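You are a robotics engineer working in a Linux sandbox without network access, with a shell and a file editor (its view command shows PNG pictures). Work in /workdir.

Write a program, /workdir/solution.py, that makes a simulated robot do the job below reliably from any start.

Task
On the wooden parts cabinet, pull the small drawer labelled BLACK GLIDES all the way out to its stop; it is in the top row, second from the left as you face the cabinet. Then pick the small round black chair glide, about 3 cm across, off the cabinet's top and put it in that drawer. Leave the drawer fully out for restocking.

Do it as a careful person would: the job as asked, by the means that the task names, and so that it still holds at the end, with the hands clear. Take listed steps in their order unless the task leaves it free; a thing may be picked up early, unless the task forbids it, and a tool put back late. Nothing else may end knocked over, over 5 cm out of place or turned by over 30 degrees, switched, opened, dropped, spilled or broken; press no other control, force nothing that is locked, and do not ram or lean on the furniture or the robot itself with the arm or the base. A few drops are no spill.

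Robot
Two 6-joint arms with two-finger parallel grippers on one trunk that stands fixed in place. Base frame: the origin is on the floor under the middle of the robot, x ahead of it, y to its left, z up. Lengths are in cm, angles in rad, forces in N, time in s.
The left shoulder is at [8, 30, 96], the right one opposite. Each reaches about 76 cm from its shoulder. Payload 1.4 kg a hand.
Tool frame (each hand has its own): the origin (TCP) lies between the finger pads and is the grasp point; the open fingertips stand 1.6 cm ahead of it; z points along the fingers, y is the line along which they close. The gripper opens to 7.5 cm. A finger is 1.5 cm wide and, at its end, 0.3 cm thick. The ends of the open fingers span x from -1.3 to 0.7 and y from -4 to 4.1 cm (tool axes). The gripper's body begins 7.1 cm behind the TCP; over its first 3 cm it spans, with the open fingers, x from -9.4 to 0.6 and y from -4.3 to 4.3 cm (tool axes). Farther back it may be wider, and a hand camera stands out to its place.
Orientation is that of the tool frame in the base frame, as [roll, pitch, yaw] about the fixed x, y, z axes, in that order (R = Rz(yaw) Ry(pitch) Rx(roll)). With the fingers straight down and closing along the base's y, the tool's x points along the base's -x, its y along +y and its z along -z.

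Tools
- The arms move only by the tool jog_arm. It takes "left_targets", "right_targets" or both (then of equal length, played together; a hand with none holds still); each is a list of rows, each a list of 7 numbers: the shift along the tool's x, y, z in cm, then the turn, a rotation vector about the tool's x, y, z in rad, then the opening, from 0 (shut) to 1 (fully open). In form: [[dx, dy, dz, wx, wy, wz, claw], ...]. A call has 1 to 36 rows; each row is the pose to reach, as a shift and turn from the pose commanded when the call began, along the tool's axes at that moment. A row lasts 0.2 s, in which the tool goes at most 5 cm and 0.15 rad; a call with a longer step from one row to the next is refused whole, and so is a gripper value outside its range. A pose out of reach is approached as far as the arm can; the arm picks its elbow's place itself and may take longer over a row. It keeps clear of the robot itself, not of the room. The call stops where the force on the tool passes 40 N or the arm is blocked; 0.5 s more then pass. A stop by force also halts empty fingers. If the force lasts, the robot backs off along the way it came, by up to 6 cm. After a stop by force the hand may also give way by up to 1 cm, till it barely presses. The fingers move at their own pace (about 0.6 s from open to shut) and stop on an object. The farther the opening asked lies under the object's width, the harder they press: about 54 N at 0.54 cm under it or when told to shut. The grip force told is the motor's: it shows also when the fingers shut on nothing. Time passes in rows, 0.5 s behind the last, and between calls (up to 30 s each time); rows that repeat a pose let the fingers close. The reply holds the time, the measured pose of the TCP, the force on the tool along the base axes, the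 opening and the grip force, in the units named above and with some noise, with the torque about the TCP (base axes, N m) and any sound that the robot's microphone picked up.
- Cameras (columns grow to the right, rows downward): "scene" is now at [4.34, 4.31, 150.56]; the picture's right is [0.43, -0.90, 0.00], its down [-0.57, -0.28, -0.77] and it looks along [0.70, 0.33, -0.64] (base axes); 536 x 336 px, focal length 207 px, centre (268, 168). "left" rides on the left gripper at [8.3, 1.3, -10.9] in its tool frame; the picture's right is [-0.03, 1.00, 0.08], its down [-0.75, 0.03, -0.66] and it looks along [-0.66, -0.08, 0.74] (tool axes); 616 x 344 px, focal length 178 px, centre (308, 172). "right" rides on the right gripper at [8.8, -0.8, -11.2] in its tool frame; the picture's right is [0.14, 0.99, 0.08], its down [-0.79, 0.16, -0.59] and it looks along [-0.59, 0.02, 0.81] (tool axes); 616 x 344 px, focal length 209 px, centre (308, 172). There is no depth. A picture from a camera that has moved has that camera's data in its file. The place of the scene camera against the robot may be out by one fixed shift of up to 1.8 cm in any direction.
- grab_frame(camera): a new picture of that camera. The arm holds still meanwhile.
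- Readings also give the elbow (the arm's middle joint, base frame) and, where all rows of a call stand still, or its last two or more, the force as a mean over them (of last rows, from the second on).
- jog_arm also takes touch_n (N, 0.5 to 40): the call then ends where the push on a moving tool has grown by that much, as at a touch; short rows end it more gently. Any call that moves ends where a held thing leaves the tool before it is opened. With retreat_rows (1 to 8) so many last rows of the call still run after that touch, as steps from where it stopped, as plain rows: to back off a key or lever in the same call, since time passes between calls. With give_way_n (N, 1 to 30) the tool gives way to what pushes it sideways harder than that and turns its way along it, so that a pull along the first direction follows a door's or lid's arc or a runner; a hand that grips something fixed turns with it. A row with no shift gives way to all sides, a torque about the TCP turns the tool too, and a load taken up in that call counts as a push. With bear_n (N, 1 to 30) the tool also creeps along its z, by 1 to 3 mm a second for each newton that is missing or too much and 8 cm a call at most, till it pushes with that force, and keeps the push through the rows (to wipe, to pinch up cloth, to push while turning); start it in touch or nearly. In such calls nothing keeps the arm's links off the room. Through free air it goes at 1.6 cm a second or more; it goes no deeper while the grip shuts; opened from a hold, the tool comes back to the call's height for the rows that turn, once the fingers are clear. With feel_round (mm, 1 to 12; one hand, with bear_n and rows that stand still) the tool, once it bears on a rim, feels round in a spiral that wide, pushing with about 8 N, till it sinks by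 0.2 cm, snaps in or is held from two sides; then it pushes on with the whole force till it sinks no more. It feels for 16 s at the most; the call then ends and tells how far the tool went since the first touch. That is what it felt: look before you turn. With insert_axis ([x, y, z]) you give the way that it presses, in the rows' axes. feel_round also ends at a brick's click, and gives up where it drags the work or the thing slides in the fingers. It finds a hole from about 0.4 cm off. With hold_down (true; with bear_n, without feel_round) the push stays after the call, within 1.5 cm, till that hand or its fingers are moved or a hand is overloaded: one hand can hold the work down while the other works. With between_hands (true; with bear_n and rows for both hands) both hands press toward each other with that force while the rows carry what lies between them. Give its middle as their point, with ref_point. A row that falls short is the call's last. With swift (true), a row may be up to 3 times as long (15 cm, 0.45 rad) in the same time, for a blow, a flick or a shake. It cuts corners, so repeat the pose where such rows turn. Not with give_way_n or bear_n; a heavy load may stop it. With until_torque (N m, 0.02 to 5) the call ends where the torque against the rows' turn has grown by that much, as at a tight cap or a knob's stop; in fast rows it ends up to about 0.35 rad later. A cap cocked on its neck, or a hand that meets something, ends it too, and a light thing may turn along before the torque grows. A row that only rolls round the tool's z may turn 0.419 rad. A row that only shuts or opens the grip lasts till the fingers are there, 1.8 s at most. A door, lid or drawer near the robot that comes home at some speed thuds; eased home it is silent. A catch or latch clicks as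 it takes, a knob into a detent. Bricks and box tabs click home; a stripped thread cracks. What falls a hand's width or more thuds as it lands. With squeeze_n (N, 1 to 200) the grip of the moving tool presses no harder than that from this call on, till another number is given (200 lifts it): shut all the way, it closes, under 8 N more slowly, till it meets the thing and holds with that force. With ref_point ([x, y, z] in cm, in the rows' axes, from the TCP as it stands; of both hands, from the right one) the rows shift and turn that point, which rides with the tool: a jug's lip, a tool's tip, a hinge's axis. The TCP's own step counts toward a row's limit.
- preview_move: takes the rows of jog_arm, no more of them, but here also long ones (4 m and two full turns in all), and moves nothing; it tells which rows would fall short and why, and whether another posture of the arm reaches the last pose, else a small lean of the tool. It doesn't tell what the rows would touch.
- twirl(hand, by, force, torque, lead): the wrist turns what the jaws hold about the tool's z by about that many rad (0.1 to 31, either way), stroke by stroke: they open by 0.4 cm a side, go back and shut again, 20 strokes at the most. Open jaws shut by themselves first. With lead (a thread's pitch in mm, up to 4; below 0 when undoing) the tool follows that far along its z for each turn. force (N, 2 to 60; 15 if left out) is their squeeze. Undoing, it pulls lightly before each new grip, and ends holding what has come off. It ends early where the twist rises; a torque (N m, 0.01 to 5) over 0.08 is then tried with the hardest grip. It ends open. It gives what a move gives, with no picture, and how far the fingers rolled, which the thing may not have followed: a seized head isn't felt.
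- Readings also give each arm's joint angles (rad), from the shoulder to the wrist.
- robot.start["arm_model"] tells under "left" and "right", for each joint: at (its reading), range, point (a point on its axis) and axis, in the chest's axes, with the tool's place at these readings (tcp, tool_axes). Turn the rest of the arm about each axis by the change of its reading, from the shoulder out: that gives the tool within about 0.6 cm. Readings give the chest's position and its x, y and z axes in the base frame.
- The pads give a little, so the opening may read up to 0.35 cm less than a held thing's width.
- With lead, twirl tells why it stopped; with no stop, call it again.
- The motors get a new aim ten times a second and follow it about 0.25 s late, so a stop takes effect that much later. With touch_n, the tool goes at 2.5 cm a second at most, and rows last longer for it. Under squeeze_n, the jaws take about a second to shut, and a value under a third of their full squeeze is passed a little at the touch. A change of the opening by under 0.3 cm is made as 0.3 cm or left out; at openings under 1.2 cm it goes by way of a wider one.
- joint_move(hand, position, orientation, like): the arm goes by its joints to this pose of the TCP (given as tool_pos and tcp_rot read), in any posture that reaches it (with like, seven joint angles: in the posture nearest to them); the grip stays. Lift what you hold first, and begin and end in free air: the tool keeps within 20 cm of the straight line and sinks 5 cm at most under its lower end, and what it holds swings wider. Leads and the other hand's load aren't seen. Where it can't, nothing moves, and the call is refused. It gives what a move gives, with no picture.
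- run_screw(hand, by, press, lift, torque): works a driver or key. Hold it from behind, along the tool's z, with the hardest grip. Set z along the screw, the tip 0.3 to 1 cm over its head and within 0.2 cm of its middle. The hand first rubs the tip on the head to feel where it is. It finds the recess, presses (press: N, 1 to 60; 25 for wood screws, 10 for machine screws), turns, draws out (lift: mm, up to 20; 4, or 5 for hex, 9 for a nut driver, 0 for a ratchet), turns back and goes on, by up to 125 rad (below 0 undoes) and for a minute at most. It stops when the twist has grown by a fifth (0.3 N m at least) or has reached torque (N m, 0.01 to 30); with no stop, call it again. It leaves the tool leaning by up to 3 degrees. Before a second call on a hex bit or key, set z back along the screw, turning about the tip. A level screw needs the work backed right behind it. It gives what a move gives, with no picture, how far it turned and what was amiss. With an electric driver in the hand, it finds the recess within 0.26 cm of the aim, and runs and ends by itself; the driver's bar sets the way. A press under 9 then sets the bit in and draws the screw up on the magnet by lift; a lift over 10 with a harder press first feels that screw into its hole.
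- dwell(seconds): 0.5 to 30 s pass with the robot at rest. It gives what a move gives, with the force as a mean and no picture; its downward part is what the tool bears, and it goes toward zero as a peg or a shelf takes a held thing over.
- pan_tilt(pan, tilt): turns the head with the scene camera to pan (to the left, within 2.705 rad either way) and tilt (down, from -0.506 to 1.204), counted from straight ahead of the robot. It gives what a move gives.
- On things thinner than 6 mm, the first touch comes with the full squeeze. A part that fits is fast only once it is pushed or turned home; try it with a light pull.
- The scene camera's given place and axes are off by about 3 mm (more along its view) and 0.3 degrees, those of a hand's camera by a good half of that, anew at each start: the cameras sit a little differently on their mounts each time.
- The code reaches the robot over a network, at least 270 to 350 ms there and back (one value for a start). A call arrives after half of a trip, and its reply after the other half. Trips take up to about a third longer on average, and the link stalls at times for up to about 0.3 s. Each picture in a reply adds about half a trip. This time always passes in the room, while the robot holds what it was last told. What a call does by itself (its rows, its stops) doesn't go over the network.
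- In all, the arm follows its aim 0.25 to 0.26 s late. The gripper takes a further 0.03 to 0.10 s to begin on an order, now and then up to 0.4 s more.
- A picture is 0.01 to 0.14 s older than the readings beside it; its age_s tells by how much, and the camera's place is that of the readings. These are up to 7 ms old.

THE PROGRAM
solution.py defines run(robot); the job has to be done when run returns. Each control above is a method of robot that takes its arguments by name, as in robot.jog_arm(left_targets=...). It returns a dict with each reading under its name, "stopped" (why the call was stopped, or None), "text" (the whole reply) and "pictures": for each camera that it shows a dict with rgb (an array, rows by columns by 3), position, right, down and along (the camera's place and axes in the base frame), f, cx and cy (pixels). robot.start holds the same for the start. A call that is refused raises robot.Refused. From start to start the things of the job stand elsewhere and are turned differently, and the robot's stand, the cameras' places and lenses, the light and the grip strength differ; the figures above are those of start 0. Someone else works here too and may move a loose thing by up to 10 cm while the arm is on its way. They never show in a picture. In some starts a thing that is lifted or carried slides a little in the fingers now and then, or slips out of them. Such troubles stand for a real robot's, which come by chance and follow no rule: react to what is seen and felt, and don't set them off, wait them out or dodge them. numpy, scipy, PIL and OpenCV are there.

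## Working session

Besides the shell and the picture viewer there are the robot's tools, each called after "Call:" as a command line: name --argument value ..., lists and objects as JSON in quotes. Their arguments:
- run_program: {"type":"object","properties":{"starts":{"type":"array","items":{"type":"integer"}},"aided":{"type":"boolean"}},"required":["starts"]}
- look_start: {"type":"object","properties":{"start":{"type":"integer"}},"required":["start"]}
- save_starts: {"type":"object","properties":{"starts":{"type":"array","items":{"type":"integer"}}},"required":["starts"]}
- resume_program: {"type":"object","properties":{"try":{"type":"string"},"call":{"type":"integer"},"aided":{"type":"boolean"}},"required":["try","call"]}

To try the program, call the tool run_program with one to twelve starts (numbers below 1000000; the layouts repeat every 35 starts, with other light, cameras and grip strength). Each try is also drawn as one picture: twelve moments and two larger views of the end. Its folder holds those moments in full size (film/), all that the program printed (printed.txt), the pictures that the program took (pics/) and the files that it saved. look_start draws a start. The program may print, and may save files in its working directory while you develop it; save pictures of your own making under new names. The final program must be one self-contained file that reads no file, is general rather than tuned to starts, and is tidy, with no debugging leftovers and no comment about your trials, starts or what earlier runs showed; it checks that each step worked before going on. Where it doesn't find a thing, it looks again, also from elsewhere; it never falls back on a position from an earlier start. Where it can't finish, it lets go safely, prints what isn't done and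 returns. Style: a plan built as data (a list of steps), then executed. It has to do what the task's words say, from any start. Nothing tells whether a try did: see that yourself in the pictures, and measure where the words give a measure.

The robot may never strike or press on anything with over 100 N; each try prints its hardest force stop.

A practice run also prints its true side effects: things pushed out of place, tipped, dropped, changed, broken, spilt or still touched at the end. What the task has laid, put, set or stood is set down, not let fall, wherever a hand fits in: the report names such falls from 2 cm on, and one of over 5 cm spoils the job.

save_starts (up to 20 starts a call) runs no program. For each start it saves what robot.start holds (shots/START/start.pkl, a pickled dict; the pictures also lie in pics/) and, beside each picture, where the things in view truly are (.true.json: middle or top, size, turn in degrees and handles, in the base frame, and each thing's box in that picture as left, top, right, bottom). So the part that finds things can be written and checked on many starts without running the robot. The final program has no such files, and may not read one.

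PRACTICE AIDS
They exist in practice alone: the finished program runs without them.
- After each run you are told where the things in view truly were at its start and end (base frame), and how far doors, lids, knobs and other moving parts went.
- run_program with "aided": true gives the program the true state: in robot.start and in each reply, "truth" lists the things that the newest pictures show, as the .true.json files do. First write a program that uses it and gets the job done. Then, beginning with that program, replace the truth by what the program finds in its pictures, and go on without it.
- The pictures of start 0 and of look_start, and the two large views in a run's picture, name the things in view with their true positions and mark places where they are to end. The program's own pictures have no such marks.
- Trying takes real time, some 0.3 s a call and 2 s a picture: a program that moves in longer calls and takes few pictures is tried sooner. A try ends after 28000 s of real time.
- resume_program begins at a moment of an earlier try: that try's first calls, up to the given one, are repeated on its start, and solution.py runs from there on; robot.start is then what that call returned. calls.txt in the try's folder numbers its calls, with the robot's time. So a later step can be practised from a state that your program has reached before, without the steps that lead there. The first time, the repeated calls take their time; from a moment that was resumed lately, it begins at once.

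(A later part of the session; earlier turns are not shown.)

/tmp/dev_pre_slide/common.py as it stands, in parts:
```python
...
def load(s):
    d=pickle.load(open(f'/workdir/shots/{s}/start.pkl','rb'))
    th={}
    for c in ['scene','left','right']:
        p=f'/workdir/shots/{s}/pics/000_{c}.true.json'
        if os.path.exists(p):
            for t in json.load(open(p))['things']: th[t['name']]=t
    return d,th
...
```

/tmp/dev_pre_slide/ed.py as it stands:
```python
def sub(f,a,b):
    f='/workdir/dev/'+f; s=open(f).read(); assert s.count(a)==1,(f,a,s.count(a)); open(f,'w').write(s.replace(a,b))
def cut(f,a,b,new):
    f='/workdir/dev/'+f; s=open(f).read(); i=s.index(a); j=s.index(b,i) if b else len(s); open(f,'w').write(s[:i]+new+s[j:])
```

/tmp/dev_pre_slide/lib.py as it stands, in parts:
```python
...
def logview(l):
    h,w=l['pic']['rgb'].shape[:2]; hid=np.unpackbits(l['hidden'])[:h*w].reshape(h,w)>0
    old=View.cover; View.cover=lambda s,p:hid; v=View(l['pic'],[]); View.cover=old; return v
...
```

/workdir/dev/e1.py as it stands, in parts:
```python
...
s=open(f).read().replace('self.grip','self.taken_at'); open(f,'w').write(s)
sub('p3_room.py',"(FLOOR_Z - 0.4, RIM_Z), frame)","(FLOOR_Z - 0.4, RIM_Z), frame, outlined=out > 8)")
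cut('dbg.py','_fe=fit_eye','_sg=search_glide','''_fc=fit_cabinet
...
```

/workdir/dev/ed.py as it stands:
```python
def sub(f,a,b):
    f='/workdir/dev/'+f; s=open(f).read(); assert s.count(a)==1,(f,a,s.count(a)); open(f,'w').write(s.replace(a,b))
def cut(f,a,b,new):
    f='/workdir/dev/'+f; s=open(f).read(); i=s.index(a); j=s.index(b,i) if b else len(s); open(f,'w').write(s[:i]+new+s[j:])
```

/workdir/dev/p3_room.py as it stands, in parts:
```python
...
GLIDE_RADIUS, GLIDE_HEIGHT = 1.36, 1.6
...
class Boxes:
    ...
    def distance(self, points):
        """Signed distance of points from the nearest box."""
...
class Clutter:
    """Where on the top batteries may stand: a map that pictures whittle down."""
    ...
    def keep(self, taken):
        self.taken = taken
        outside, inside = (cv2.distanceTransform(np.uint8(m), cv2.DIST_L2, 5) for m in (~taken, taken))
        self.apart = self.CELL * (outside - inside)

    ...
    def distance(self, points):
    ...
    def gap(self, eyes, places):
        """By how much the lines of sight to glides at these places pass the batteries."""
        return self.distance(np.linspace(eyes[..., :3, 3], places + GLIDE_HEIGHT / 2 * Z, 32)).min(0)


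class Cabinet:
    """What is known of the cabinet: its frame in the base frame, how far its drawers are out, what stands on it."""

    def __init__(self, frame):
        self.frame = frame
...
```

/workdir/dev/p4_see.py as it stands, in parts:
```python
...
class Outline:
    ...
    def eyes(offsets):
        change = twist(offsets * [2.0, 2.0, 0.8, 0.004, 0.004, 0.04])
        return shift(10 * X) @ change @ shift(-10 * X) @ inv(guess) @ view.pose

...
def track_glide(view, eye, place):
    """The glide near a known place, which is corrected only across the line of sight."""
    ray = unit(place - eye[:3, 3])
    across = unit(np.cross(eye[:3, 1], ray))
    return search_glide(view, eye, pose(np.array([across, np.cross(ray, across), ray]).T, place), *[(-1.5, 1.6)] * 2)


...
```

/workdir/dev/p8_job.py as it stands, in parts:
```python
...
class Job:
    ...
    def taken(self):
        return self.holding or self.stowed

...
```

```bash
cd /workdir/dev; cat p1_geom.py p2_arm.py; sed -n 1,330p p4_see.py
```

```text
import copy
from collections import namedtuple

import cv2
import numpy as np
from scipy import ndimage, optimize
from scipy.spatial.transform import Rotation

X, Y, Z = np.eye(3)
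RNG = np.random.default_rng(0)


class Failed(Exception):
    """A step could not be done."""


# ---------------------------------------------------------------- geometry

def unit(v):
    v = np.asarray(v, float)
    return v / np.maximum(np.linalg.norm(v, axis=-1, keepdims=True), 1e-12)


def pose(R=np.eye(3), p=(0, 0, 0)):
    R, p = np.asarray(R, float), np.asarray(p, float)
    T = np.zeros(np.broadcast_shapes(R.shape[:-2], p.shape[:-1]) + (4, 4))
    T[..., :3, :3], T[..., :3, 3], T[..., 3, 3] = R, p, 1
    return T


def shift(*p):
    return pose(p=p[0] if len(p) == 1 else p)


def inv(T):
    return np.linalg.inv(T)


def apply(T, points):
    """Points (n, 3) or one point through a pose or a stack of poses."""
    points = np.asarray(points, float)
    if points.ndim == 1:
        return T[..., :3, :3] @ points + T[..., :3, 3]
    return points @ np.swapaxes(T[..., :3, :3], -1, -2) + T[..., None, :3, 3]


def turn(axis, angle):
    """Rotation matrices about one axis."""
    K = np.cross(np.eye(3), unit(axis))
    angle = np.asarray(angle, float)[..., None, None]
    return np.eye(3) + np.sin(angle) * K + (1 - np.cos(angle)) * (K @ K)


def rotvec(T):
    return Rotation.from_matrix(T[..., :3, :3]).as_rotvec()


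def twist(v):
    """The pose of a shift and a rotation vector."""
    return pose(Rotation.from_rotvec(v[..., 3:]).as_matrix(), v[..., :3])


def angle_about(axis, a, b):
    """The turn about an axis that brings direction a to b."""
    along = (a @ axis) * (b @ axis)
    return np.arctan2(np.cross(a, b) @ axis, (a * b).sum(-1) - along)


def yaw_of(T):
    return np.arctan2(T[..., 1, 0], T[..., 0, 0])


def wrap(a):
    return (a + np.pi) % (2 * np.pi) - np.pi


def grid(*axes):
    """All combinations of the values, one array an axis."""
    return [m.ravel() for m in np.meshgrid(*axes, indexing="ij")]


# ---------------------------------------------------------------- the arm's model

JOINTS = [0, 1, 3, 4, 5, 6]
FULL_OPEN = 7.5
PAD = np.array([-0.4, 0.0, 0.6])
TRUNK = [((-7, 16.8), (-42.5, 42.5), (79, 87)), ((-8, 8), (-8, 8), (0, 79)),
         ((-3.5, 3.5), (-3.5, 3.5), (87, 138)), ((-12, 12), (-12, 12), (138, 170))]


def beads(a, b, n):
    """Spheres (x, y, z, radius) strung from a to b."""
    return np.linspace(np.asarray(a, float), np.asarray(b, float), n)


def finger_spheres():
    """The rim of one finger, its pad at y = 0: a straight front and a back that widens like a ramp."""
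    rim = np.array([[0.4, -6.4], [0.4, 1.35], [-0.8, 1.35], [-5.4, -2.8], [-7.4, -4.0], [-9.2, -4.6], [-9.2, -6.4]])
    run = np.r_[0, np.cumsum(np.linalg.norm(np.diff(rim, axis=0), axis=1))]
    at = np.r_[np.linspace(0, run[1], 8), np.linspace(run[2], run[5], 11), run[6]]
    x, z = np.interp(at, run, rim[:, 0]), np.interp(at, run, rim[:, 1])
    thick = np.interp(z, [-4.5, 1.35], [2.0, 0.1])
    return np.vstack([np.c_[x, y, z, np.full(len(x), 0.25)] for y in (np.full(len(x), 0.2), thick)])


FINGER = finger_spheres()


class ArmModel:
    """Kinematics of one arm, and its shape as spheres."""

    def __init__(self, data, chest, camera):
        self.at = np.array(data["at"])[JOINTS]
        self.low, self.high = np.array(data["range"])[JOINTS].T
        self.point = apply(chest, np.array(data["point"])[JOINTS])
        self.axis = unit(np.array(data["axis"])[JOINTS] @ chest[:3, :3].T)
        axes = Rotation.from_matrix(np.array(data["tool_axes"]).T).as_matrix()
        self.tool = chest @ pose(axes, data["tcp"])
        p, a = self.point, self.axis
        self.wrist = p[4] + a[4] * ((p[5] - p[4]) @ a[4])
        self.low[2] = self.at[2] - angle_about(a[1], p[2] - p[1], p[3] - p[2]) + 0.15
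        self.camera = camera

    def links(self, q):
        T, out = np.eye(4), []
        for k in range(6):
            R = turn(self.axis[k], np.asarray(q)[..., k] - self.at[k])
            T = T @ pose(R, self.point[k] - R @ self.point[k])
            out.append(T)
        return out

    def forward(self, q):
        return self.links(q)[5] @ self.tool

    def inverse(self, T):
        """Joint angles for tool poses, with the elbow up. Out of reach, the elbow comes out straight."""
        p, a = self.point, self.axis
        D = T @ inv(self.tool)
        wrist = apply(D, self.wrist)
        d0 = angle_about(a[0], np.cross(a[1], Z), wrist - p[0])
        back = turn(a[0], -d0)
        R = back @ D[..., :3, :3]
        wrist = (back @ (wrist - p[0])[..., None])[..., 0] + p[0]
        roll_axis = R @ a[5]
        sense = np.sign(np.cross(a[4], a[5]) @ a[1])
        d4 = sense * (np.arcsin(np.clip(roll_axis @ a[1], -1, 1)) - np.arcsin(a[5] @ a[1]))
        pitch = angle_about(a[1], turn(a[4], d4) @ a[5], roll_axis)
        flange = turn(a[1], pitch) @ turn(a[4], d4)
        d5 = angle_about(a[5], a[4], np.swapaxes(flange, -1, -2) @ R @ a[4])
        reach = wrist - turn(a[1], pitch) @ (self.wrist - p[3]) - p[1]
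        upper, fore = p[2] - p[1], p[3] - p[2]
        lu, lf = np.linalg.norm(upper), np.linalg.norm(fore)
        bend = ((reach ** 2).sum(-1) - lu ** 2 - lf ** 2) / (2 * lu * lf)
        d2 = np.arccos(np.clip(bend, -1, 1)) - angle_about(a[1], upper, fore)
        d1 = angle_about(a[1], upper + turn(a[1], d2) @ fore, reach)
        middle = (self.low + self.high) / 2
        return middle + wrap(self.at + np.stack([d0, d1, d2, pitch - d1 - d2, d4, d5], -1) - middle)

    def hand_parts(self, opening):
        """The hand in the tool frame: two fingers, their rails, the motor and the camera."""
        eye = apply(self.camera, -1.1 * Z) * [1, 0, 1]
        finger = FINGER + [0, opening / 2, 0, 0]
        rails = [beads([x, -3.1, -7.8, 1.2], [x, 3.1, -7.8, 1.2], 5) for x in (-0.4, -3.0, -5.8, -8.4)]
        return [finger, finger * [1, -1, 1, 1], np.vstack(rails),
                beads([-4.9, 0, -10.5, 3.4], [-4.4, 0, -17, 3.4], 4),
                np.vstack([beads([-0.5, 0, -11.8, 0.9], np.r_[eye, 0.9], 7), np.r_[eye, 1.7]])]

    def spheres(self, q, opening):
        """Middles and radii of the spheres of hand and arm at these joint angles."""
        p, links = self.point, self.links(q)
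        crook = p[2] + 6.0 * turn(self.axis[1], -1.33) @ unit(p[3] - p[2])
        motor = p[4] + 0.25 * (p[4] - self.wrist)
        parts = [(links[5] @ self.tool, np.vstack(self.hand_parts(opening))),
                 (links[3], beads(np.r_[p[3], 4.4], np.r_[motor, 4.0], 3)),
                 (links[2], beads(np.r_[crook, 4.4], np.r_[p[3], 3.6], 7)),
                 (links[1], beads(np.r_[p[2], 5.6], np.r_[(p[2] + 2 * p[1]) / 3, 4.2], 5))]
        return (np.concatenate([apply(T, s[:, :3]) for T, s in parts], -2),
                np.concatenate([s[:, 3] for _, s in parts]))

    def slack(self, q):
        """The lesser of two gaps: from the hand to the arm's own root, and from the wrist to the first joint's axis."""
        p, links, hand = self.point, self.links(q), np.vstack(self.hand_parts(FULL_OPEN))[::-3]
        places, upper = apply(inv(links[1]) @ links[5] @ self.tool, hand[:, :3]) - p[1], p[2] - p[1]
        nearest = np.clip(places @ upper / (upper @ upper), 0, 1)[..., None] * upper
        gaps = np.minimum(np.linalg.norm(places, axis=-1) - 5.3, np.linalg.norm(places - nearest, axis=-1) - 3.0)
        ahead = (apply(inv(links[0]) @ links[5], self.wrist) - p[0]) @ np.cross(self.axis[1], Z)
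        return np.minimum((gaps - hand[:, 3]).min(-1), ahead - 2)


# ---------------------------------------------------------------- seeing

BINS = 16
BALL = unit(np.array(grid([-1, 0, 1], [-1, 0, 1], [-1, 0, 1])).T)


def camera_pose(picture):
    axes = Rotation.from_matrix(np.array([picture[k] for k in ("right", "down", "along")]).T)
    return pose(axes.as_matrix(), picture["position"])


def sample(image, pixels):
    """Values of an image between its pixels."""
    return ndimage.map_coordinates(image, [pixels[..., 1], pixels[..., 0]], order=1, mode="nearest")


class View:
    """One picture. Its tint (red over blue) tells wood from labels, wall, floor and dark things."""

    def __init__(self, picture, parts):
        self.rgb = np.asarray(picture["rgb"], np.float32)
        self.pose = camera_pose(picture)
        self.f, self.centre = picture["f"], np.array([picture["cx"], picture["cy"]]) - 0.5
        self.size = np.array(self.rgb.shape[1::-1])
        self.tint = cv2.GaussianBlur(np.log((self.rgb[..., 0] + 12) / (self.rgb[..., 2] + 12)), (0, 0), 0.9)
        self.light = cv2.GaussianBlur(np.log(self.rgb.mean(2) + 25), (0, 0), 0.9)
        self.channels = self.red, self.green, blue = cv2.split(cv2.GaussianBlur(self.rgb, (0, 0), 0.6))
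        self.warmth = self.tint + (self.red - blue) / 150
        self.hidden = self.cover(parts)
        self.edge_distance = np.array([self.distances(self.tint, True), self.distances(self.light, False)])

    def cover(self, parts):
        """The pixels behind the robot's parts, each given as spheres in the base frame."""
        mask = np.zeros(self.rgb.shape[:2], np.uint8)
        for part in parts:
            skin = apply(inv(self.pose), (part[:, None, :3] + part[:, None, 3:] * BALL).reshape(-1, 3))
            skin = skin[skin[:, 2] > 0.5]
            if len(skin) > 2:
                cv2.fillConvexPoly(mask, cv2.convexHull(np.int32(self.project(np.eye(4), skin).round())), 1)
        return mask > 0

    def distances(self, image, signed):
        """For each direction, every pixel's distance from the nearest edge that rises that way."""
        gx, gy = (cv2.Sobel(image, cv2.CV_32F, 1 - k, k) / 8 for k in (0, 1))
        least = 1000 * max(0.012, 3 * np.median(np.hypot(gx, gy)))
        edge = (cv2.Canny(np.int16(1000 * gx), np.int16(1000 * gy), least, 1.6 * least, L2gradient=True) > 0)
        edge &= ~self.hidden
        heading, maps = np.arctan2(gy, gx), []
        for k in range(BINS):
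            agree = np.cos(heading - 2 * np.pi * k / BINS)
            chosen = edge & ((agree if signed else np.abs(agree)) > 0.91)
            maps.append(np.minimum(cv2.distanceTransform(np.uint8(~chosen), cv2.DIST_L2, 3), 99))
        return maps

    def project(self, eye, points):
        """Pixels of points, for a camera at the pose (or poses) eye in the points' frame."""
        local = apply(inv(eye), points)
        return self.f * local[..., :2] / np.maximum(local[..., 2:], 1e-3) + self.centre

    def edge_normals(self, eye, points, along, toward):
        """Pixels of points on edges, and the edges' normals in the picture on the side of toward."""
        pixels = self.project(eye, points)
        normals = (self.project(eye, points + 0.1 * along) - pixels)[..., ::-1] * [10, -10]
        side = ((self.project(eye, points + 0.1 * toward) - pixels) * normals).sum(-1, keepdims=True)
        return pixels, normals * np.sign(side)

    def rays(self, eye, pixels):
        flat = (np.asarray(pixels, float) - self.centre) / self.f
        return unit(np.concatenate([flat, np.ones_like(flat[..., :1])], -1)) @ eye[:3, :3].T

    def index(self, pixels):
        """Row and column of pixels, and whether the picture shows the room there."""
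        clipped = np.clip(pixels, 2, self.size - 3)
        column, row = np.moveaxis(np.int32(clipped + 0.5), -1, 0)
        return row, column, (clipped == pixels).all(-1) & ~self.hidden[row, column]

    def nearness(self, pixels, normals, crease, width, unseen=0.0):
        """1 on an edge with that normal, falling off over the given width."""
        row, column, shown = self.index(pixels)
        bins = np.int32(np.rint(np.arctan2(normals[..., 1], normals[..., 0]) * BINS / (2 * np.pi))) % BINS
        away = self.edge_distance[np.int32(crease), bins, row, column]
        return np.where(shown, 1 / (1 + (away / width) ** 2), unseen)


class Outline:
    """The model's edges that a camera should see, with normals that point to the wooden side."""

    def __init__(self, view, eye, boxes, border=0):
        points, along, edge, drawer = boxes.edges()
        pixels = view.project(eye, points)
        keep = np.flatnonzero(((pixels > -border) & (pixels < view.size + border)).all(1))
        keep = keep[np.unique(np.c_[edge[keep], pixels[keep] // 5], axis=0, return_index=True)[1]]
        points, along, drawer, pixels = points[keep], along[keep], drawer[keep], pixels[keep]
        normals = unit(view.project(eye, points + 0.01 * along) - pixels)[:, ::-1] * [1, -1]
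        depth, stuff, face = map(np.array, zip(*[
            boxes.cast(eye[:3, 3], view.rays(eye, pixels + side * normals)) for side in (1.2, -1.2, 0)]))
        wooden = stuff[:2] == WOOD
        keep = (depth[2] > np.linalg.norm(points - eye[:3, 3], axis=1) - 0.15) & (face[0] != face[1])
        normals[wooden[1]] *= -1
        self.points, self.normals, self.drawer = points[keep], normals[keep], drawer[keep]
        self.crease = (wooden[0] == wooden[1])[keep]

    def match(self, view, pixels, reach):
        """The picture's edges next to these pixels, and a weight for each. A step toward the wood's tint counts most."""
        steps = np.arange(-reach - 1, reach + 1.1, 0.5)
        across = pixels[:, None] + steps[:, None] * self.normals[:, None]
        normals = self.normals[:, None]

        def profile(image, ahead=0.0):
            return np.mean([sample(image, across + ahead * normals + k * normals[..., ::-1] * [1, -1])
                            for k in (-1.5, 0, 1.5)], 0)

        colours = np.array([profile(channel) for channel in view.channels])
        rise = np.linalg.norm(ndimage.gaussian_filter1d(colours, 1.0, axis=2, order=1, mode="nearest"), axis=0)
        rise /= colours.mean((0, 2))[:, None] + 20
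        warmer = np.clip((profile(view.warmth, 2.5) - profile(view.warmth, -2.5)) / 0.2, -1, 1)
        fitting = np.where(self.crease[:, None], 0.5 - 0.2 * np.abs(warmer), 0.4 + 0.6 * warmer)
        peaks = (rise[:, 1:-1] >= np.maximum(rise[:, :-2], rise[:, 2:])) * (np.sqrt(rise) * fitting)[:, 1:-1]
        each, best = np.arange(len(rise)), 1 + (peaks * (1 - 0.3 * (steps[1:-1] / reach) ** 2)).argmax(1)
        before, peak, after = (rise[each, best + k] for k in (-1, 0, 1))
        nudge = 0.25 * (after - before) / np.maximum(2 * peak - before - after, 1e-6)
        found = pixels + (steps[best] + np.clip(nudge, -1, 1))[:, None] * self.normals
        weight = np.clip(peak / 0.015 - 0.7, 0, 1) * fitting[each, best] * (peaks.max(1) > 0)
        return found, weight * view.index(found)[2]


def anneal(score, spread, widths, count=1200):
    """The offsets, about as wide as spread, that make score(offsets, width) greatest."""
    kept = np.zeros((1, len(spread)))
    for k, width in enumerate(widths):
        tries = kept[RNG.integers(len(kept), size=count)]
        tries = np.vstack([kept, tries + RNG.normal(size=tries.shape) * spread * 0.55 ** k])
        merit = score(tries, width) - 0.002 * ((tries / spread) ** 2).sum(1)
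        kept = tries[np.argsort(-merit)[:25]]
    return kept[0]


def label_merit(view, eye, k, outs, screens):
    """How well the picture shows a drawer's label at each of these openings."""
    across, up = np.linspace(*LABEL_X, 12)[1:-1], np.linspace(*LABEL_Z, 5)[1:-1]
    rim = np.array([(x, FRONT_Y[0], z, 0, 0, s) for z, s in zip(LABEL_Z, (-1, 1)) for x in across]
                   + [(x, FRONT_Y[0], z, s, 0, 0) for x, s in zip(LABEL_X, (-1, 1)) for z in up])
    column, row = DRAWERS[k]
    points, outward = rim[:, :3] + PITCH * [column, 0, row] - outs[:, None, None] * Y, rim[:, 3:]
    pixels, normals = view.edge_normals(eye, points, np.cross(outward, Y), outward)
    in_sight = screens.in_sight(eye[:3, 3], points) & (unit(points - eye[:3, 3])[..., 1] > 0.2)
    return np.where(in_sight, view.nearness(pixels, normals, 0, 1.5, 0.3), 0.3).mean(1)


def measure_drawers(view, eye, cabinet):
    """Slides each drawer to where the picture shows its label; the wanted one only while it counts as unseen."""
    for k, out in enumerate(cabinet.out):
        screens = Boxes().add(TOP_X, TOP_Y, TOP_Z)
        if k != WANTED:
            add_tray(screens, cabinet.out[WANTED])
        elif cabinet.seen[k]:
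            continue
        outs = np.arange(0, max(AJAR + 0.7, (out + 1.5) * (k == WANTED)), 0.05)
        merit = label_merit(view, eye, k, outs, screens) + 0.06 * (outs == 0) - 0.15 * (outs < out - 4)
        if merit.max() > 0.58:
            cabinet.out[k], cabinet.seen[k] = outs[merit > merit.max() - 0.01].mean(), True


Fit = namedtuple("Fit", "quality offsets scatter")


def fit_eye(view, eyes, cabinet, widths, stretch=1.0):
    """Fits a camera's pose in the cabinet frame, and the open drawers with it.

    eyes gives the pose for six offsets, each likely to be about 1 in size; the search is wider by stretch.
    The fit's quality is the share of the model's edges that the picture bears out.
    """
    outline = Outline(view, eyes(np.zeros(6)), cabinet.looks(), 20)
    if len(outline.points) < 40:
        return Fit(0.0, np.zeros(6), np.eye(6))
    few = slice(None, None, len(outline.points) // 350 + 1)
    slide = np.outer((outline.drawer[few] == WANTED) & (cabinet.out[WANTED] > 0) & ~cabinet.seen[WANTED], -Y)
    offsets = anneal(lambda tries, width: view.nearness(
        view.project(eyes(tries[:, :6]), outline.points[few] + tries[:, 6, None, None] * slide),
        outline.normals[few], outline.crease[few], width, 0.4).mean(1), np.r_[[stretch] * 6, 0.5], widths)
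    cabinet.out[WANTED] += offsets[6] * slide.any()
    for reach in (5, 3, 2):
        eye = eyes(offsets[:6])
        measure_drawers(view, eye, cabinet)
        outline = Outline(view, eye, cabinet.looks())
        found, weight = outline.match(view, view.project(eye, outline.points), reach)
        loose = np.intersect1d(np.flatnonzero(cabinet.out > 0), outline.drawer)
        slides = 0.2 * (outline.drawer[:, None] == loose)
        offsets = np.r_[offsets[:6], np.zeros(len(loose))]

        def misses(v):
            points = outline.points - np.outer(slides @ v[6:], Y)
            return ((view.project(eyes(v[:6]), points) - found) * outline.normals).sum(1)

        for _ in range(3):
            trust = 0.22 * np.sqrt(weight) / (1 + (misses(offsets) / (reach - 1)) ** 2)
            solution = optimize.least_squares(lambda v: np.r_[trust * misses(v), v], offsets, max_nfev=3)
            offsets = solution.x
    cabinet.out[loose] += 0.2 * offsets[6:]
    row, column, shown = view.index(found)
    agree = (weight > 0.2) & (np.abs(misses(offsets)) < 1.3)
    shown &= ~outline.crease & (agree | (view.red[row, column] > 0.5 * np.median(view.red)))
    return Fit((agree & shown).sum() / max(shown.sum(), 50), offsets[:6], inv(solution.jac.T @ solution.jac)[:6, :6])


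def cabinet_guesses(view, count=6):
    """Cabinet frames, within the arms' reach, whose silhouette fits the picture best."""
    hull = Boxes().add(TOP_X, TOP_Y, TOP_Z, outlined=True).add(BODY_X, BODY_Y, (-HEIGHT, 0), outlined=True)
    points, along, edge, _ = hull.edges(6.0)
    keep = np.where(edge < 12, points[:, 2] > -0.1, points[:, 2] < -12)
    keep &= (edge < 12) | (np.arange(len(edge)) % 2 == 0)
    points, along, box = points[keep], along[keep], edge[keep] // 12
    faces = np.sign(points - np.array(hull.poses)[box, :3, 3]) * (1 - along)
    x, y = grid(np.arange(25, 100, 2.5), np.arange(-60, 80, 2.5))
    guesses = []
    for yaw in np.radians(np.arange(-180, 180, 3)):
        frames = pose(turn(Z, yaw), np.c_[x, y, np.full(len(x), HEIGHT)])
        eyes = inv(frames) @ view.pose
        in_room = eyes[:, 1, 3] < TOP_Y[1] - 10
        frames, eyes = frames[in_room], eyes[in_room]
        rim = (((eyes[:, None, :3, 3] - points) * faces > 0).sum(-1) == 1)
        pixels, normals = view.edge_normals(eyes, points, along, -faces)
        length = np.minimum(np.linalg.norm(normals, axis=-1) * (1 + box), 2.5)
        merit = ((view.nearness(pixels, normals, 0, 4.0, 0.3) - 0.35) * rim * length).sum(1)
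        guesses += [(merit[k], frames[k]) for k in np.argsort(-merit)[:6]]
    chosen = []
    for _, frame in sorted(guesses, key=lambda guess: -guess[0]):
        if all(np.abs(apply(frame, points) - apply(other, points)).max() > 7 for other in chosen):
            chosen.append(frame)
            if len(chosen) == count:
                break
    return chosen


def fit_cabinet(view, guess):
    """Brings a guess of the cabinet's frame in line with a picture of the head camera: quality and frame."""
    def eyes(offsets):
        change = twist(offsets * [2.0, 2.0, 0.8, 0.004, 0.004, 0.04])
        return shift(10 * X) @ change @ shift(-10 * X) @ inv(guess) @ view.pose

    fit = fit_eye(view, eyes, Cabinet(guess), (4, 3, 2, 1.5))
    frame = view.pose @ inv(eyes(fit.offsets))
    return fit.quality, pose(turn(Z, yaw_of(frame)), frame[:3, 3])


SPOKES = turn(Z, np.arange(20) * np.pi / 10)[:, :, 0]

Sighting = namedtuple("Sighting", "merit place")
NO_SIGHTING = Sighting(0.0, None)
PLAUSIBLE, LIKELY, SURE = 0.4, 0.5, 0.66


def glide_outline(view, eye, places, size):
    """Pixels round the outlines of glides that stand at these places, and their outward normals."""
    toward = eye[:3, 3] - places[:, None]
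    flanks = unit(np.cross(toward, Z)) * np.repeat([1, -1], 4)[:, None]
    spokes = np.broadcast_to(SPOKES, (len(places), *SPOKES.shape))
    rim = 0.9 * GLIDE_RADIUS * spokes + GLIDE_HEIGHT * Z * ((toward * spokes).sum(-1, keepdims=True) < GLIDE_RADIUS)
    sides = GLIDE_RADIUS * flanks + GLIDE_HEIGHT * np.outer(np.tile(np.linspace(0.4, 0.8, 4), 2), Z)
    points = places[:, None] + np.reshape(size, (-1, 1, 1)) * np.hstack([rim, sides])
    along = np.hstack([np.cross(spokes, Z), Z + 0 * flanks])
    pixels, normals = view.edge_normals(eye, points, along, points - places[:, None] - GLIDE_HEIGHT / 2 * Z)
    return pixels, unit(normals)


def glide_merit(view, eye, places, size, reach):
    """How much each place looks like a black disc on a lighter ground, from 0 to 1."""
    pixels, normals = glide_outline(view, eye, places, size)
    middle = pixels.mean(1, keepdims=True)
    outside, inside = (sample(view.red, pixels + side * reach * normals) for side in (1, -1))
    core = sample(view.red, (pixels + middle) / 2)
    step = np.clip(2 * (outside - np.maximum(inside, core)) / (outside + 10), 0, None)
    return np.where(view.index(pixels)[2], np.tanh(step), 0.15).mean(1)


def search_glide(view, eye, plane, xs, ys, clutter=None):
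    """The likeliest place for the middle of the glide's foot on a patch of a plane, with its merit."""
    x, y = grid(np.arange(*xs, 0.3), np.arange(*ys, 0.3))
    places = apply(plane, np.c_[x, y, 0 * x])
    row, column, shown = view.index(view.project(eye, places + GLIDE_HEIGHT / 2 * Z))
    places = places[shown & black_things(view, eye)[row, column]]
    if clutter:
        over_edge = Boxes().add(TOP_X, TOP_Y, TOP_Z).in_sight(eye[:3, 3], places + GLIDE_HEIGHT / 2 * Z)
        places = places[over_edge & (clutter.gap(eye, places) > 0)]
    if not len(places):
        return NO_SIGHTING
    scale = view.f / np.linalg.norm(places.mean(0) - eye[:3, 3])
    merits = glide_merit(view, eye, places, 1, 1 + 0.3 * scale)
    place, axes = places[merits.argmax()], plane[:3, :2].T
    change = anneal(lambda tries, reach: glide_merit(view, eye, place + tries[:, :2] @ axes, 1 + tries[:, 2], reach),
                    np.array([0.3, 0.3, 0.1]), (2.5, 2, 1.5, 1.2, 1.2), 300)
    return Sighting(merits.max(), place + change[:2] @ axes)


def spot_glide(view, eye, clutter, xs, ys, z):
    """The glide on a level patch, where neither a battery nor the top hides that."""
    return search_glide(view, eye, shift(z * Z), xs, ys, clutter)


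def track_glide(view, eye, place):
    """The glide near a known place, which is corrected only across the line of sight."""
    ray = unit(place - eye[:3, 3])
    across = unit(np.cross(eye[:3, 1], ray))
    return search_glide(view, eye, pose(np.array([across, np.cross(ray, across), ray]).T, place), *[(-1.5, 1.6)] * 2)


def wood_colour(view, eye, image):
    """The value that an image has on the lit wood of the top."""
    x, y = grid(np.arange(TOP_X[0], 20), np.arange(*TOP_Y))
    row, column, shown = view.index(view.project(eye, np.c_[x, y, 0 * x]))
    if shown.sum() < 10:
        raise Failed("the picture doesn't show the cabinet's top")
    row, column = row[shown], column[shown]
    warmth = view.warmth[row, column]
    return np.median(image[row, column][warmth >= np.percentile(warmth, 75)])


def black_things(view, eye):
    return (view.red < 0.6 * wood_colour(view, eye, view.red)) & (view.tint < 0.6 * wood_colour(view, eye, view.tint))


def battery_pixels(view, eye):
    """The pixels that may show a battery: black or a glaring grey, with an orange handle and small print."""
    orange = view.tint + 2 * np.log((view.red + 12) / (view.green + 12))
    light, tint = (image / wood_colour(view, eye, image) for image in (view.red, view.tint))
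    mask = (light < np.minimum(1.2 - tint, 0.9)) | (orange > wood_colour(view, eye, orange) + 0.22)
    mask = cv2.morphologyEx(np.uint8(mask), cv2.MORPH_CLOSE, np.ones((9, 9), np.uint8))
    return ndimage.binary_dilation(mask)
```

```bash
cd /workdir/dev; cat lib.py lg.sh lc.sh t53.py; ls ../runs | tail -14; for s in 1072 1075; do echo == $s; grep -E "GLIDE|FAILED|==|CHOOSE" ../runs/032_start$s/log.txt | sed -n '12,60p' | cut -c1-170; done
```

```text
from common import *
import glob,sys,time
for f in sorted(glob.glob('/workdir/dev/p[0-9]*_*.py')): exec(compile(open(f).read(),f,'exec'))
def tool(d,h): return pose(Rotation.from_euler('xyz',d[h+'_tcp_rot']).as_matrix(),d[h+'_tool_pos'])
def cam(p): return pose(np.array([p['right'],p['down'],p['along']]).T,p['position'])
def model(d,h): return ArmModel(d['arm_model'][h],pose(np.array(d['chest axes']).T,d['chest position']),inv(tool(d,h))@cam(d['pictures'][h]))
def mkview(st,r,c):
    parts=[]; p=r['pictures'][c]
    for h in ('left','right'):
        m=model(st,h)
        if h==c:
            T=cam(p)@inv(m.camera); parts+=[np.c_[apply(T,x[:,:3]),x[:,3]+.25] for x in m.hand_parts(r[h+'_width'])[:4]]
        else:
            a,b=m.spheres(np.array(r[h+'_joint angles'])[JOINTS],7.5); parts+=list(np.c_[a,b+1.5][:,None])
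    return View(p,parts)
def draw(view,eye,cab,S=2,text=''):
    im=cv2.resize(view.rgb,None,fx=S,fy=S,interpolation=cv2.INTER_CUBIC).clip(0,255).astype(np.uint8)
    cs,_=cv2.findContours(cv2.resize(np.uint8(view.hidden),None,fx=S,fy=S),cv2.RETR_LIST,cv2.CHAIN_APPROX_SIMPLE); cv2.drawContours(im,cs,-1,(0,100,255),1)
    o=Outline(view,eye,cab.looks()); px=view.project(eye,o.points); f,w=o.match(view,px,2)
    good=(w>.2)&(np.abs(((f-px)*o.normals).sum(1))<1.2)
    for p,g,c,sh in zip((px+.5)*S,good,o.crease,view.index(px)[2]):
        if sh: cv2.circle(im,(int(p[0]),int(p[1])),1 if S>1 else 0,((0,255,255) if c else (0,255,0)) if g else ((255,0,255) if c else (255,0,0)),-1)
    cv2.putText(im,text,(4,14),0,.45,(255,255,0),1)
    return im
def sheet(ims,name,cols=3):
    h=max(i.shape[0] for i in ims); w=max(i.shape[1] for i in ims)
    W=Image.new('RGB',(w*cols,h*((len(ims)+cols-1)//cols)))
    for i,im in enumerate(ims): W.paste(Image.fromarray(im),((i%cols)*w,(i//cols)*h))
    W.save(f'/workdir/pics/{name}.png')

def truth(s):
    d,th=load(s)
    if not th: return d,None,None,[]
    C=true_frame(th); Ci=inv(C); yaw=np.degrees(np.arctan2(C[1,0],C[0,0])); L=[]
    for c in ('scene','left','right'):
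        p=f'/workdir/shots/{s}/pics/000_{c}.true.json'
        if os.path.exists(p): L+=json.load(open(p))['things']
    B={tuple(t['centre']):t for t in L if t['name']=='speaker battery' and 'size' in t}
    g=th.get('felt glide')
    return d,C,g and np.r_[apply(Ci,g['centre']),g['size'][0]],sorted([tuple(np.r_[apply(Ci,t['centre'])[:2],(t['yaw']-yaw)%180].round(1).tolist()) for t in B.values()])
def rectv(v,e,o,a,b,na,nb,img=None):
    i,j=np.meshgrid(np.arange(na),np.arange(nb)); P=np.array(o)+i[...,None]*np.array(a)+j[...,None]*np.array(b)
    uv=v.project(e,P.reshape(-1,3)).reshape(nb,na,2).astype(np.float32)
    return cv2.remap(v.rgb if img is None else img,uv[...,0],uv[...,1],cv2.INTER_CUBIC)
class FakeJob:
    def __init__(s,n):
        d,C,g,B=truth(n); s.readings=dict(d); s.g=g; s.B=B
        if C is None: C=pickle.load(open('/workdir/dev/fits.pkl','rb'))[n][0]
        s.cabinet=Cabinet(C); s.arms=[Arm(s,h) for h in ('left','right')]
    def fold(s):
        for h in ('left','right'): T=s.arms[h=='right'].model.forward(FOLDED); s.readings[h+'_tool_pos']=T[:3,3]; s.readings[h+'_tcp_rot']=Rotation.from_matrix(T[:3,:3]).as_euler('xyz')
    def clutter(s):
        c=s.cabinet.clutter; t=c.taken&(c.cells[...,0]>9)
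        for x,y,a in s.B: t|=(np.abs((c.cells-[x,y,0])@turn(Z,np.radians(a)))<=[3.7,5.2,1]).all(-1)
        c.keep(t)
def why(a,T,op,room):
    q=a.posture(T); sp=np.minimum(q-a.model.low,a.model.high-q).min(); P,r=a.spheres(q,op); w=LEEWAY+.07*np.minimum(np.linalg.norm(P-T[:3,3],axis=1),25); e=(room(P)-r)/w; k=e.argmin()
    return f'j{np.minimum(q-a.model.low,a.model.high-q).argmin()} {sp:.2f} s{k} {e[k]:.2f} {P[k].round().astype(int)}'
def runlog(n):
    f=sorted(glob.glob(f'/workdir/runs/{n}*/log.pkl'))[0]; return pickle.load(open(f,'rb'))
def logview(l):
    h,w=l['pic']['rgb'].shape[:2]; hid=np.unpackbits(l['hidden'])[:h*w].reshape(h,w)>0
    old=View.cover; View.cover=lambda s,p:hid; v=View(l['pic'],[]); View.cover=old; return v
def show(l,i,S=1,eye=None,out=None):
    v=logview(l); cab=Cabinet(l['frame']); cab.out=l['out'] if out is None else out; e=l['eye'] if eye is None else eye
    im=draw(v,e,cab,S,f"{i} q{l['q']:.2f}")
    for a,g in l.get('glides',[]):
        if g is not None:
            for p in (glide_outline(v,e,np.array(g[0] if isinstance(g,tuple) else g)[None],1)[0][0]+.5)*S: cv2.circle(im,(int(p[0]),int(p[1])),S//2,(255,255,0),-1)
    return im
def runstate(n):
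    return pickle.load(open(sorted(glob.glob(f'/workdir/runs/{n}*/state.pkl'))[0],'rb'))
def jobat(n,k=0):
    st,S,M=runstate(n); s=S[k]
    class R: start=st
    j=Job(R); j.readings.update(s['readings']); c=j.cabinet=Cabinet(s['frame']); c.out,c.seen=s['out'],s['seen']; c.clutter.keep(s['taken'])
    for a,v in zip(j.arms,s['arms']): a.error,a.scatter,a.seen_at,a.aim,a.opening=v
    j.glide=s['glide']; j.taken_at,j.hold,j.goal=s['grip'],s['hold'],s['goal']
    return j
#!/bin/sh
# lg.sh RUN from-pattern n
grep -m1 -A${3:-60} "$2" /workdir/runs/$1*/log.txt | grep -v "camera there\|== check" | cut -c7-170 | sed 's/ lag \[[^]]*\]//; s/ out [0-9.]*$//; s/   jog/ j/'
#!/bin/sh
# lc.sh RUN step-pattern : the compact log of all steps that match
awk -v p="$2" '/ == /&&!/== check/{s=($0~p)} s' /workdir/runs/$1*/log.txt | grep -v "camera there\|== check\|w 7.[45]\| LOOK" | cut -c7-150 | sed 's/ lag \[[^]]*\]//; s/ F \[[^]]*\]//; s/   jog . [0-9]* */ /; s/ w 4.[56][0-9]* *$//' | paste -sd'|' | sed 's/|  */|/g; s/|==/\n==/g'
from lib import *
np.set_printoptions(precision=2,suppress=True,linewidth=170)
def restore(run,k):
    start,S,M=pickle.load(open(glob.glob(f'../runs/{run}/state.pkl')[0],'rb')); st=S[k]
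    class R: pass
    R.start=start; j=Job(R); j.readings.update(st['readings']); c=j.cabinet=Cabinet(st['frame']); c.out,c.seen=st['out'],st['seen']; c.clutter.keep(st['taken'])
    for a,x in zip(j.arms,st['arms']): a.error,a.scatter,a.seen_at,a.aim,a.opening=x
    j.glide,j.taken_at,j.hold=st['glide'],st['grip'],st['hold']
    return j,st
if __name__=='__main__':
  for run,k in (('029_start1083',0),('029_start1083',7),('029_start1055',6),('029_start1055',7)):
    j,st=restore(run,k); side,goal=st['goal'][0]; a=j.arms[side=='right']; t=time.time()
    p=find_path(a,a.room(others_folded=False),a.joints,FOLDED,4.0); q=np.vstack([joint_line(x,y,.05) for x,y in zip(p,p[1:])])
    print(len(p),round(time.time()-t,1),a.model.slack(q))
031_start1068
031_start1083
032_start1056
032_start1065
032_start1069
032_start1070
032_start1071
032_start1072
032_start1073
032_start1075
032_start1076
032_start1077
032_start1079
032_start1081
== 1072
 126.9 CHOOSE bring its camera there [('l',1,0.82),('r',1,0.93)] -> l [2.1,-22.3,1.9] z[-0.12,0.56,-0.82] y[0.99,0.12,-0.06]
 138.7 == find the glide find_glide
 138.7 CHOOSE bring its camera there [('l',1,1.4),('r',1,1.13)] -> l [-9.4,-10.8,23.8] z[-0.08,0.74,-0.67] y[0.64,0.55,0.53]
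 146.4 GLIDE 9 [-4.59,7.62,0] 0.82
 146.4 CHOOSE bring its camera there [('l',1,-0.38),('r',1,-0.29)] -> l [-23.9,-2.8,17.8] z[0.46,0.5,-0.73] y[-0.35,0.86,0.36]
 153.6 GLIDE 10 [-4.12,7.65,0] 0.82
 153.6 == pick the glide up pick_glide
 153.6 CHOOSE he glide to the drawer [('l',1.23,0.35),('r',1.23,0.29)] -> l [-4.8,7,1.9] z[0.2,0.63,-0.75] y[-0.95,0.3,0]
 172.1 GLIDE 11 [-4.36,7.61,0.13] 0.8
 175.5 GLIDE 12 [-4.33,7.57,0.1] 0.76
 182.0 GLIDE 13 [-4.36,7.55,0.05] 0.33
 186.2 FAILED 0 the glide no longer lies where it was seen
 186.2 == find the glide find_glide
 186.2 CHOOSE bring its camera there [('l',1,1.34),('r',1,1.18)] -> l [-8.3,-8.3,23.1] z[-0.08,0.68,-0.73] y[0.66,0.59,0.47]
 195.1 GLIDE 14 [-4.52,7.59,0] 0.82
 195.1 CHOOSE bring its camera there [('l',1,-0.39),('r',1,-0.68)] -> l [-25.9,-5.1,21.3] z[0.32,0.66,-0.68] y[0.26,0.63,0.73]
 201.5 GLIDE 15 [-4.34,7.59,0] 0.83
 201.5 == pick the glide up pick_glide
 201.5 CHOOSE he glide to the drawer [('l',1.23,0.35),('r',1.23,0.29)] -> l [-4.5,6.9,1.9] z[0.2,0.63,-0.75] y[-0.95,0.3,-0]
 220.0 GLIDE 16 [-4.42,7.66,0.05] 0.8
 223.4 GLIDE 17 [-4.4,7.67,0.1] 0.76
 228.9 GLIDE 18 [-4.55,7.71,0.1] 0.29
 233.0 FAILED 1 the glide no longer lies where it was seen
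 233.0 == find the glide find_glide
 233.0 CHOOSE bring its camera there [('l',1,1.29),('r',1,1.2)] -> l [-8.2,-9.5,23.2] z[-0.13,0.71,-0.69] y[0.55,0.63,0.55]
 241.8 GLIDE 19 [-4.51,7.54,0] 0.83
 241.8 CHOOSE bring its camera there [('l',1,-0.19),('r',1,-0.01)] -> l [-29.7,-0.8,12.9] z[0.76,0.4,-0.52] y[0.41,-0.91,-0.11]
 255.4 GLIDE 20 [-4.18,7.64,0] 0.83
 255.4 == pick the glide up pick_glide
 255.4 CHOOSE he glide to the drawer [('l',1.23,0.34),('r',1.23,0.31)] -> l [-4.8,6.9,1.9] z[0.23,0.62,-0.75] y[-0.94,0.35,-0]
 275.4 GLIDE 21 [-4.39,7.55,0.1] 0.79
 278.6 GLIDE 22 [-4.39,7.55,0.11] 0.74
 285.2 GLIDE 23 [-4.38,7.58,0.27] 0.26
 289.3 FAILED 2 the glide no longer lies where it was seen
 289.3 == find the glide find_glide
 289.3 CHOOSE bring its camera there [('l',1,1.32),('r',1,1.19)] -> l [-11.2,-7.5,23.4] z[-0.07,0.69,-0.72] y[0.49,0.65,0.58]
 297.9 GLIDE 24 [-4.51,7.61,0] 0.83
 297.9 CHOOSE bring its camera there [('l',1,0.01),('r',1,0.13)] -> l [-22.8,-3.1,17.3] z[0.4,0.5,-0.77] y[-0.5,0.82,0.28]
 304.6 GLIDE 25 [-4.17,7.72,0] 0.85
 304.6 == pick the glide up pick_glide
 304.6 CHOOSE he glide to the drawer [('l',1.23,0.35),('r',1.23,0.25)] -> l [-4.4,7.1,1.9] z[0.25,0.61,-0.75] y[-0.92,0.38,0]
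 321.2 GLIDE 26 [-4.26,7.76,-0.01] 0.79
 324.2 GLIDE 27 [-4.26,7.74,-0.04] 0.68
 329.7 GLIDE 28 [-4.27,7.78,0.03] 0.34
 333.9 FAILED 3 the glide no longer lies where it was seen
 333.9 == find the glide find_glide
 333.9 CHOOSE bring its camera there [('l',1,1.36),('r',0.98,1.19)] -> l [-10.1,-10.5,23.5] z[-0.07,0.75,-0.66] y[0.6,0.56,0.57]
 342.8 GLIDE 29 [-4.52,7.56,0] 0.83
 342.8 CHOOSE bring its camera there [('l',0.97,-0.33),('r',1,-0.23)] -> l [-21.2,7.8,10.8] z[0.4,0.55,-0.73] y[0.33,0.66,0.68]
== 1075
  86.4 CHOOSE bring its camera there [('l',1,1.45),('r',1,0.94)] -> l [-18.4,-2.2,22.3] z[0.39,0.54,-0.74] y[0.78,0.24,0.58]
  93.8 GLIDE 6 [-13.3,13.13,0] 0.82
  93.8 CHOOSE bring its camera there [('l',1,0.35),('r',1,0.41)] -> l [-27.9,8.6,17.8] z[0.68,0.17,-0.72] y[0.03,0.97,0.26]
 100.4 GLIDE 7 [-13.08,12.99,0] 0.86
 100.4 == pick the glide up pick_glide
 100.4 CHOOSE he glide to the drawer [('l',1.22,0.38),('r',-0.75,-6.66)] -> l [-13.5,12.5,2] z[0.38,0.42,-0.83] y[-0.75,0.67,-0]
 114.6 GLIDE 8 None 0.0
 117.7 FAILED 0 the glide no longer lies where it was seen
 117.7 == find the glide find_glide
 117.7 CHOOSE bring its camera there [('l',1,1.36),('r',1,1.08)] -> l [-19.4,-3.5,23.1] z[0.39,0.59,-0.71] y[0.75,0.25,0.62]
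 126.3 GLIDE 9 [-10.44,5.74,0] 0.33
 126.3 CHOOSE bring its camera there [('l',1,0.48),('r',1,0.44)] -> l [-19.2,11.8,12] z[0.61,0.07,-0.79] y[0.43,0.8,0.41]
 132.6 GLIDE 10 [-10.38,5.58,0] 0.46
 132.6 CHOOSE bring its camera there [('l',1,-0.84),('r',1,0.95)] -> r [-9,-13.4,21.6] z[0.08,0.77,-0.64] y[0.33,-0.62,-0.71]
 151.0 GLIDE 11 [-10.49,5.75,0] 0.82
 151.0 == pick the glide up pick_glide
 151.0 CHOOSE he glide to the drawer [('l',1.23,0.3),('r',0.37,-1.92)] -> l [-11.2,5.7,1.9] z[0.72,0.04,-0.69] y[-0.05,1,0]
 177.0 GLIDE 12 [-10.41,5.55,0.16] 0.51
 180.4 GLIDE 13 [-10.44,5.56,0.13] 0.49
 186.6 GLIDE 14 [-10.47,5.58,0.11] 0.38
 190.6 FAILED 1 the glide no longer lies where it was seen
 190.6 == find the glide find_glide
 190.6 CHOOSE bring its camera there [('l',1,1.29),('r',1,0.95)] -> l [-18.8,1.4,21.9] z[0.41,0.51,-0.76] y[0.81,0.19,0.56]
 198.2 GLIDE 15 [10.98,27.13,0] 0.25
 198.2 CHOOSE bring its camera there [('l',1,0.34),('r',1,0.13)] -> l [-10.9,-13.2,11.2] z[0.16,0.81,-0.57] y[0.99,-0.14,0.07]
 204.8 GLIDE 16 [-10.47,5.85,0] 0.82
 204.8 == pick the glide up pick_glide
 204.8 CHOOSE he glide to the drawer [('l',1.24,0.32),('r',0.34,-1.98)] -> l [-11.2,5.8,1.9] z[0.72,0.04,-0.69] y[-0.05,1,0]
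 225.2 GLIDE 17 [-10.44,5.66,0.06] 0.55
 228.5 GLIDE 18 [-10.4,5.45,0.14] 0.53
 234.8 GLIDE 19 [-10.43,5.47,0.14] 0.4
 238.8 FAILED 2 the glide no longer lies where it was seen
 238.8 == find the glide find_glide
 238.8 CHOOSE bring its camera there [('l',1,1.37),('r',1,0.95)] -> l [-21.2,-3.6,23.2] z[0.43,0.58,-0.69] y[0.71,0.26,0.66]
 246.8 GLIDE 20 [3.63,14.89,0] 0.34
 246.8 CHOOSE bring its camera there [('l',1,0.09),('r',1,0.4)] -> l [-11.3,-13.4,11.9] z[0.19,0.79,-0.58] y[0.98,-0.09,0.2]
 252.7 GLIDE 21 [-10.49,5.79,0] 0.81
 252.7 == pick the glide up pick_glide
 252.7 CHOOSE he glide to the drawer [('l',1.24,0.3),('r',0.23,-2.35)] -> l [-11.2,5.7,1.9] z[0.72,0.06,-0.69] y[-0.08,1,-0]
 270.3 GLIDE 22 [-10.45,5.67,0.06] 0.52
 273.9 GLIDE 23 [-10.42,5.42,0.13] 0.47
 279.0 GLIDE 24 [-10.45,5.5,0.09] 0.4
 283.0 FAILED 3 the glide no longer lies where it was seen
 283.0 == find the glide find_glide
 283.0 CHOOSE bring its camera there [('l',1,1.42),('r',1,1.12)] -> l [-20.3,-1.7,23] z[0.45,0.49,-0.75] y[0.76,0.22,0.61]
 290.9 GLIDE 25 [4.06,13.9,0] 0.33
 290.9 CHOOSE bring its camera there [('l',1,0.85),('r',1,0.86)] -> l [-11.9,-10.6,12.2] z[0.21,0.7,-0.68] y[0.98,-0.14,0.15]
 296.7 GLIDE 26 [-10.48,5.74,0] 0.8
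 296.7 == pick the glide up pick_glide
```

```bash
cd /workdir/dev; python3 - <<'E'
from ed import *
sub('p3_room.py','''        return self.distance(np.linspace(eyes[..., :3, 3], places + GLIDE_HEIGHT / 2 * Z, 32)).min(0)
''','''        return self.distance(np.linspace(eyes[..., :3, 3], places + GLIDE_HEIGHT / 2 * Z, 32)).min(0)

    def gap_behind(self, eyes, place):
        """By how much the lines of sight over a glide miss the batteries behind it, which are as black as it is."""
        crown = place + GLIDE_HEIGHT * Z
        return self.distance(np.linspace(crown, crown + 0.8 * (crown - eyes[..., :3, 3]), 32)).min(0)
''')
E
cat > t57.py <<'E'
from lib import *
rows=[]
for f in sorted(glob.glob('/workdir/runs/03[12]_*/log.pkl')+glob.glob('/workdir/runs/029_*/log.pkl')):
    st,L=pickle.load(open(f,'rb'))
    for i,l in enumerate(L):
        for a,g in l.get('glides',[]):
            if tuple(a[1])==(-1.5,1.6):
                c=Clutter(); c.keep(np.unpackbits(l['taken'])[:c.taken.size].reshape(c.taken.shape)>0)
                p=a[0][:3,3]; v=logview(l); m,gg=track_glide(v,l['eye'],p)
                rows.append((round(float(m),2),round(float(c.gap_behind(l['eye'],p)),1),round(float(c.gap(l['eye'],p)),1),round(l['eye'][2,3],1),f.split('/')[3][:3]+f.split('/')[3][-4:],i))
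rows.sort(); print(len(rows))
for r in rows[:48]: print(*r,end=' | ')
print(); print([(r[0],r[1]) for r in rows[48:] if r[1]<1])
E
python3 t57.py
```

```text
152
0.0 1.1 4.8 10.3 0321073 8 | 0.0 5.5 6.0 12.5 0321075 8 | 0.0 6.7 6.0 9.1 0291078 8 | 0.0 8.4 8.0 10.0 0291055 12 | 0.0 8.4 8.1 8.1 0311055 11 | 0.0 9.8 7.7 11.1 0321071 9 | 0.0 11.1 10.3 10.4 0311063 7 | 0.0 12.5 12.5 10.1 0291054 9 | 0.26 -0.3 5.4 4.6 0321072 23 | 0.27 3.2 3.4 4.3 0321076 8 | 0.29 -0.3 5.4 4.6 0321072 18 | 0.33 -0.1 5.4 4.9 0321072 13 | 0.34 -1.0 2.3 3.8 0321075 29 | 0.34 -0.5 4.9 4.4 0321072 28 | 0.38 -1.0 3.0 3.8 0321075 14 | 0.4 -1.1 2.2 3.8 0321075 24 | 0.4 -1.0 2.6 3.8 0321075 19 | 0.41 -1.0 2.5 3.8 0321075 34 | 0.42 -1.2 2.5 3.1 0321075 35 | 0.42 -0.2 5.5 4.9 0321072 33 | 0.46 -1.1 2.2 4.0 0291078 12 | 0.47 -0.5 2.2 7.6 0321075 23 | 0.48 -0.4 2.3 7.5 0321075 28 | 0.49 -0.8 2.2 6.1 0291078 11 | 0.49 -0.4 3.0 7.5 0321075 13 | 0.51 -0.3 3.9 5.5 0291053 7 | 0.51 -0.2 3.0 9.1 0321075 12 | 0.51 0.8 5.4 3.7 0321065 44 | 0.52 -0.6 3.4 5.1 0291055 52 | 0.52 -0.4 2.2 9.6 0321075 22 | 0.52 -0.4 2.5 7.7 0321075 33 | 0.53 -0.3 2.6 7.7 0321075 18 | 0.54 -0.2 2.5 9.4 0321075 32 | 0.55 -0.2 2.6 9.1 0321075 17 | 0.56 -0.1 2.3 9.7 0321075 27 | 0.56 0.0 3.4 8.7 0291055 51 | 0.57 0.9 5.4 4.0 0321065 45 | 0.58 2.5 10.5 6.3 0321069 11 | 0.59 0.4 5.0 6.5 0311083 12 | 0.61 0.3 3.4 10.8 0291055 50 | 0.61 6.8 6.8 6.4 0311066 11 | 0.66 -0.4 4.0 5.4 0311059 10 | 0.66 4.4 6.6 6.7 0321056 13 | 0.67 4.5 6.6 5.8 0311068 9 | 0.68 0.5 4.9 8.3 0321072 27 | 0.68 2.7 10.5 6.7 0321069 10 | 0.68 13.4 13.4 4.5 0321077 9 | 0.71 -1.1 3.9 2.8 0291053 8 | 
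[(0.71, -0.5), (0.72, 0.8), (0.73, -0.4), (0.74, -1.7), (0.74, -1.0), (0.74, 0.9), (0.76, 0.9), (0.77, 0.4), (0.79, 0.9), (0.8, 0.5), (0.84, -1.0)]
```

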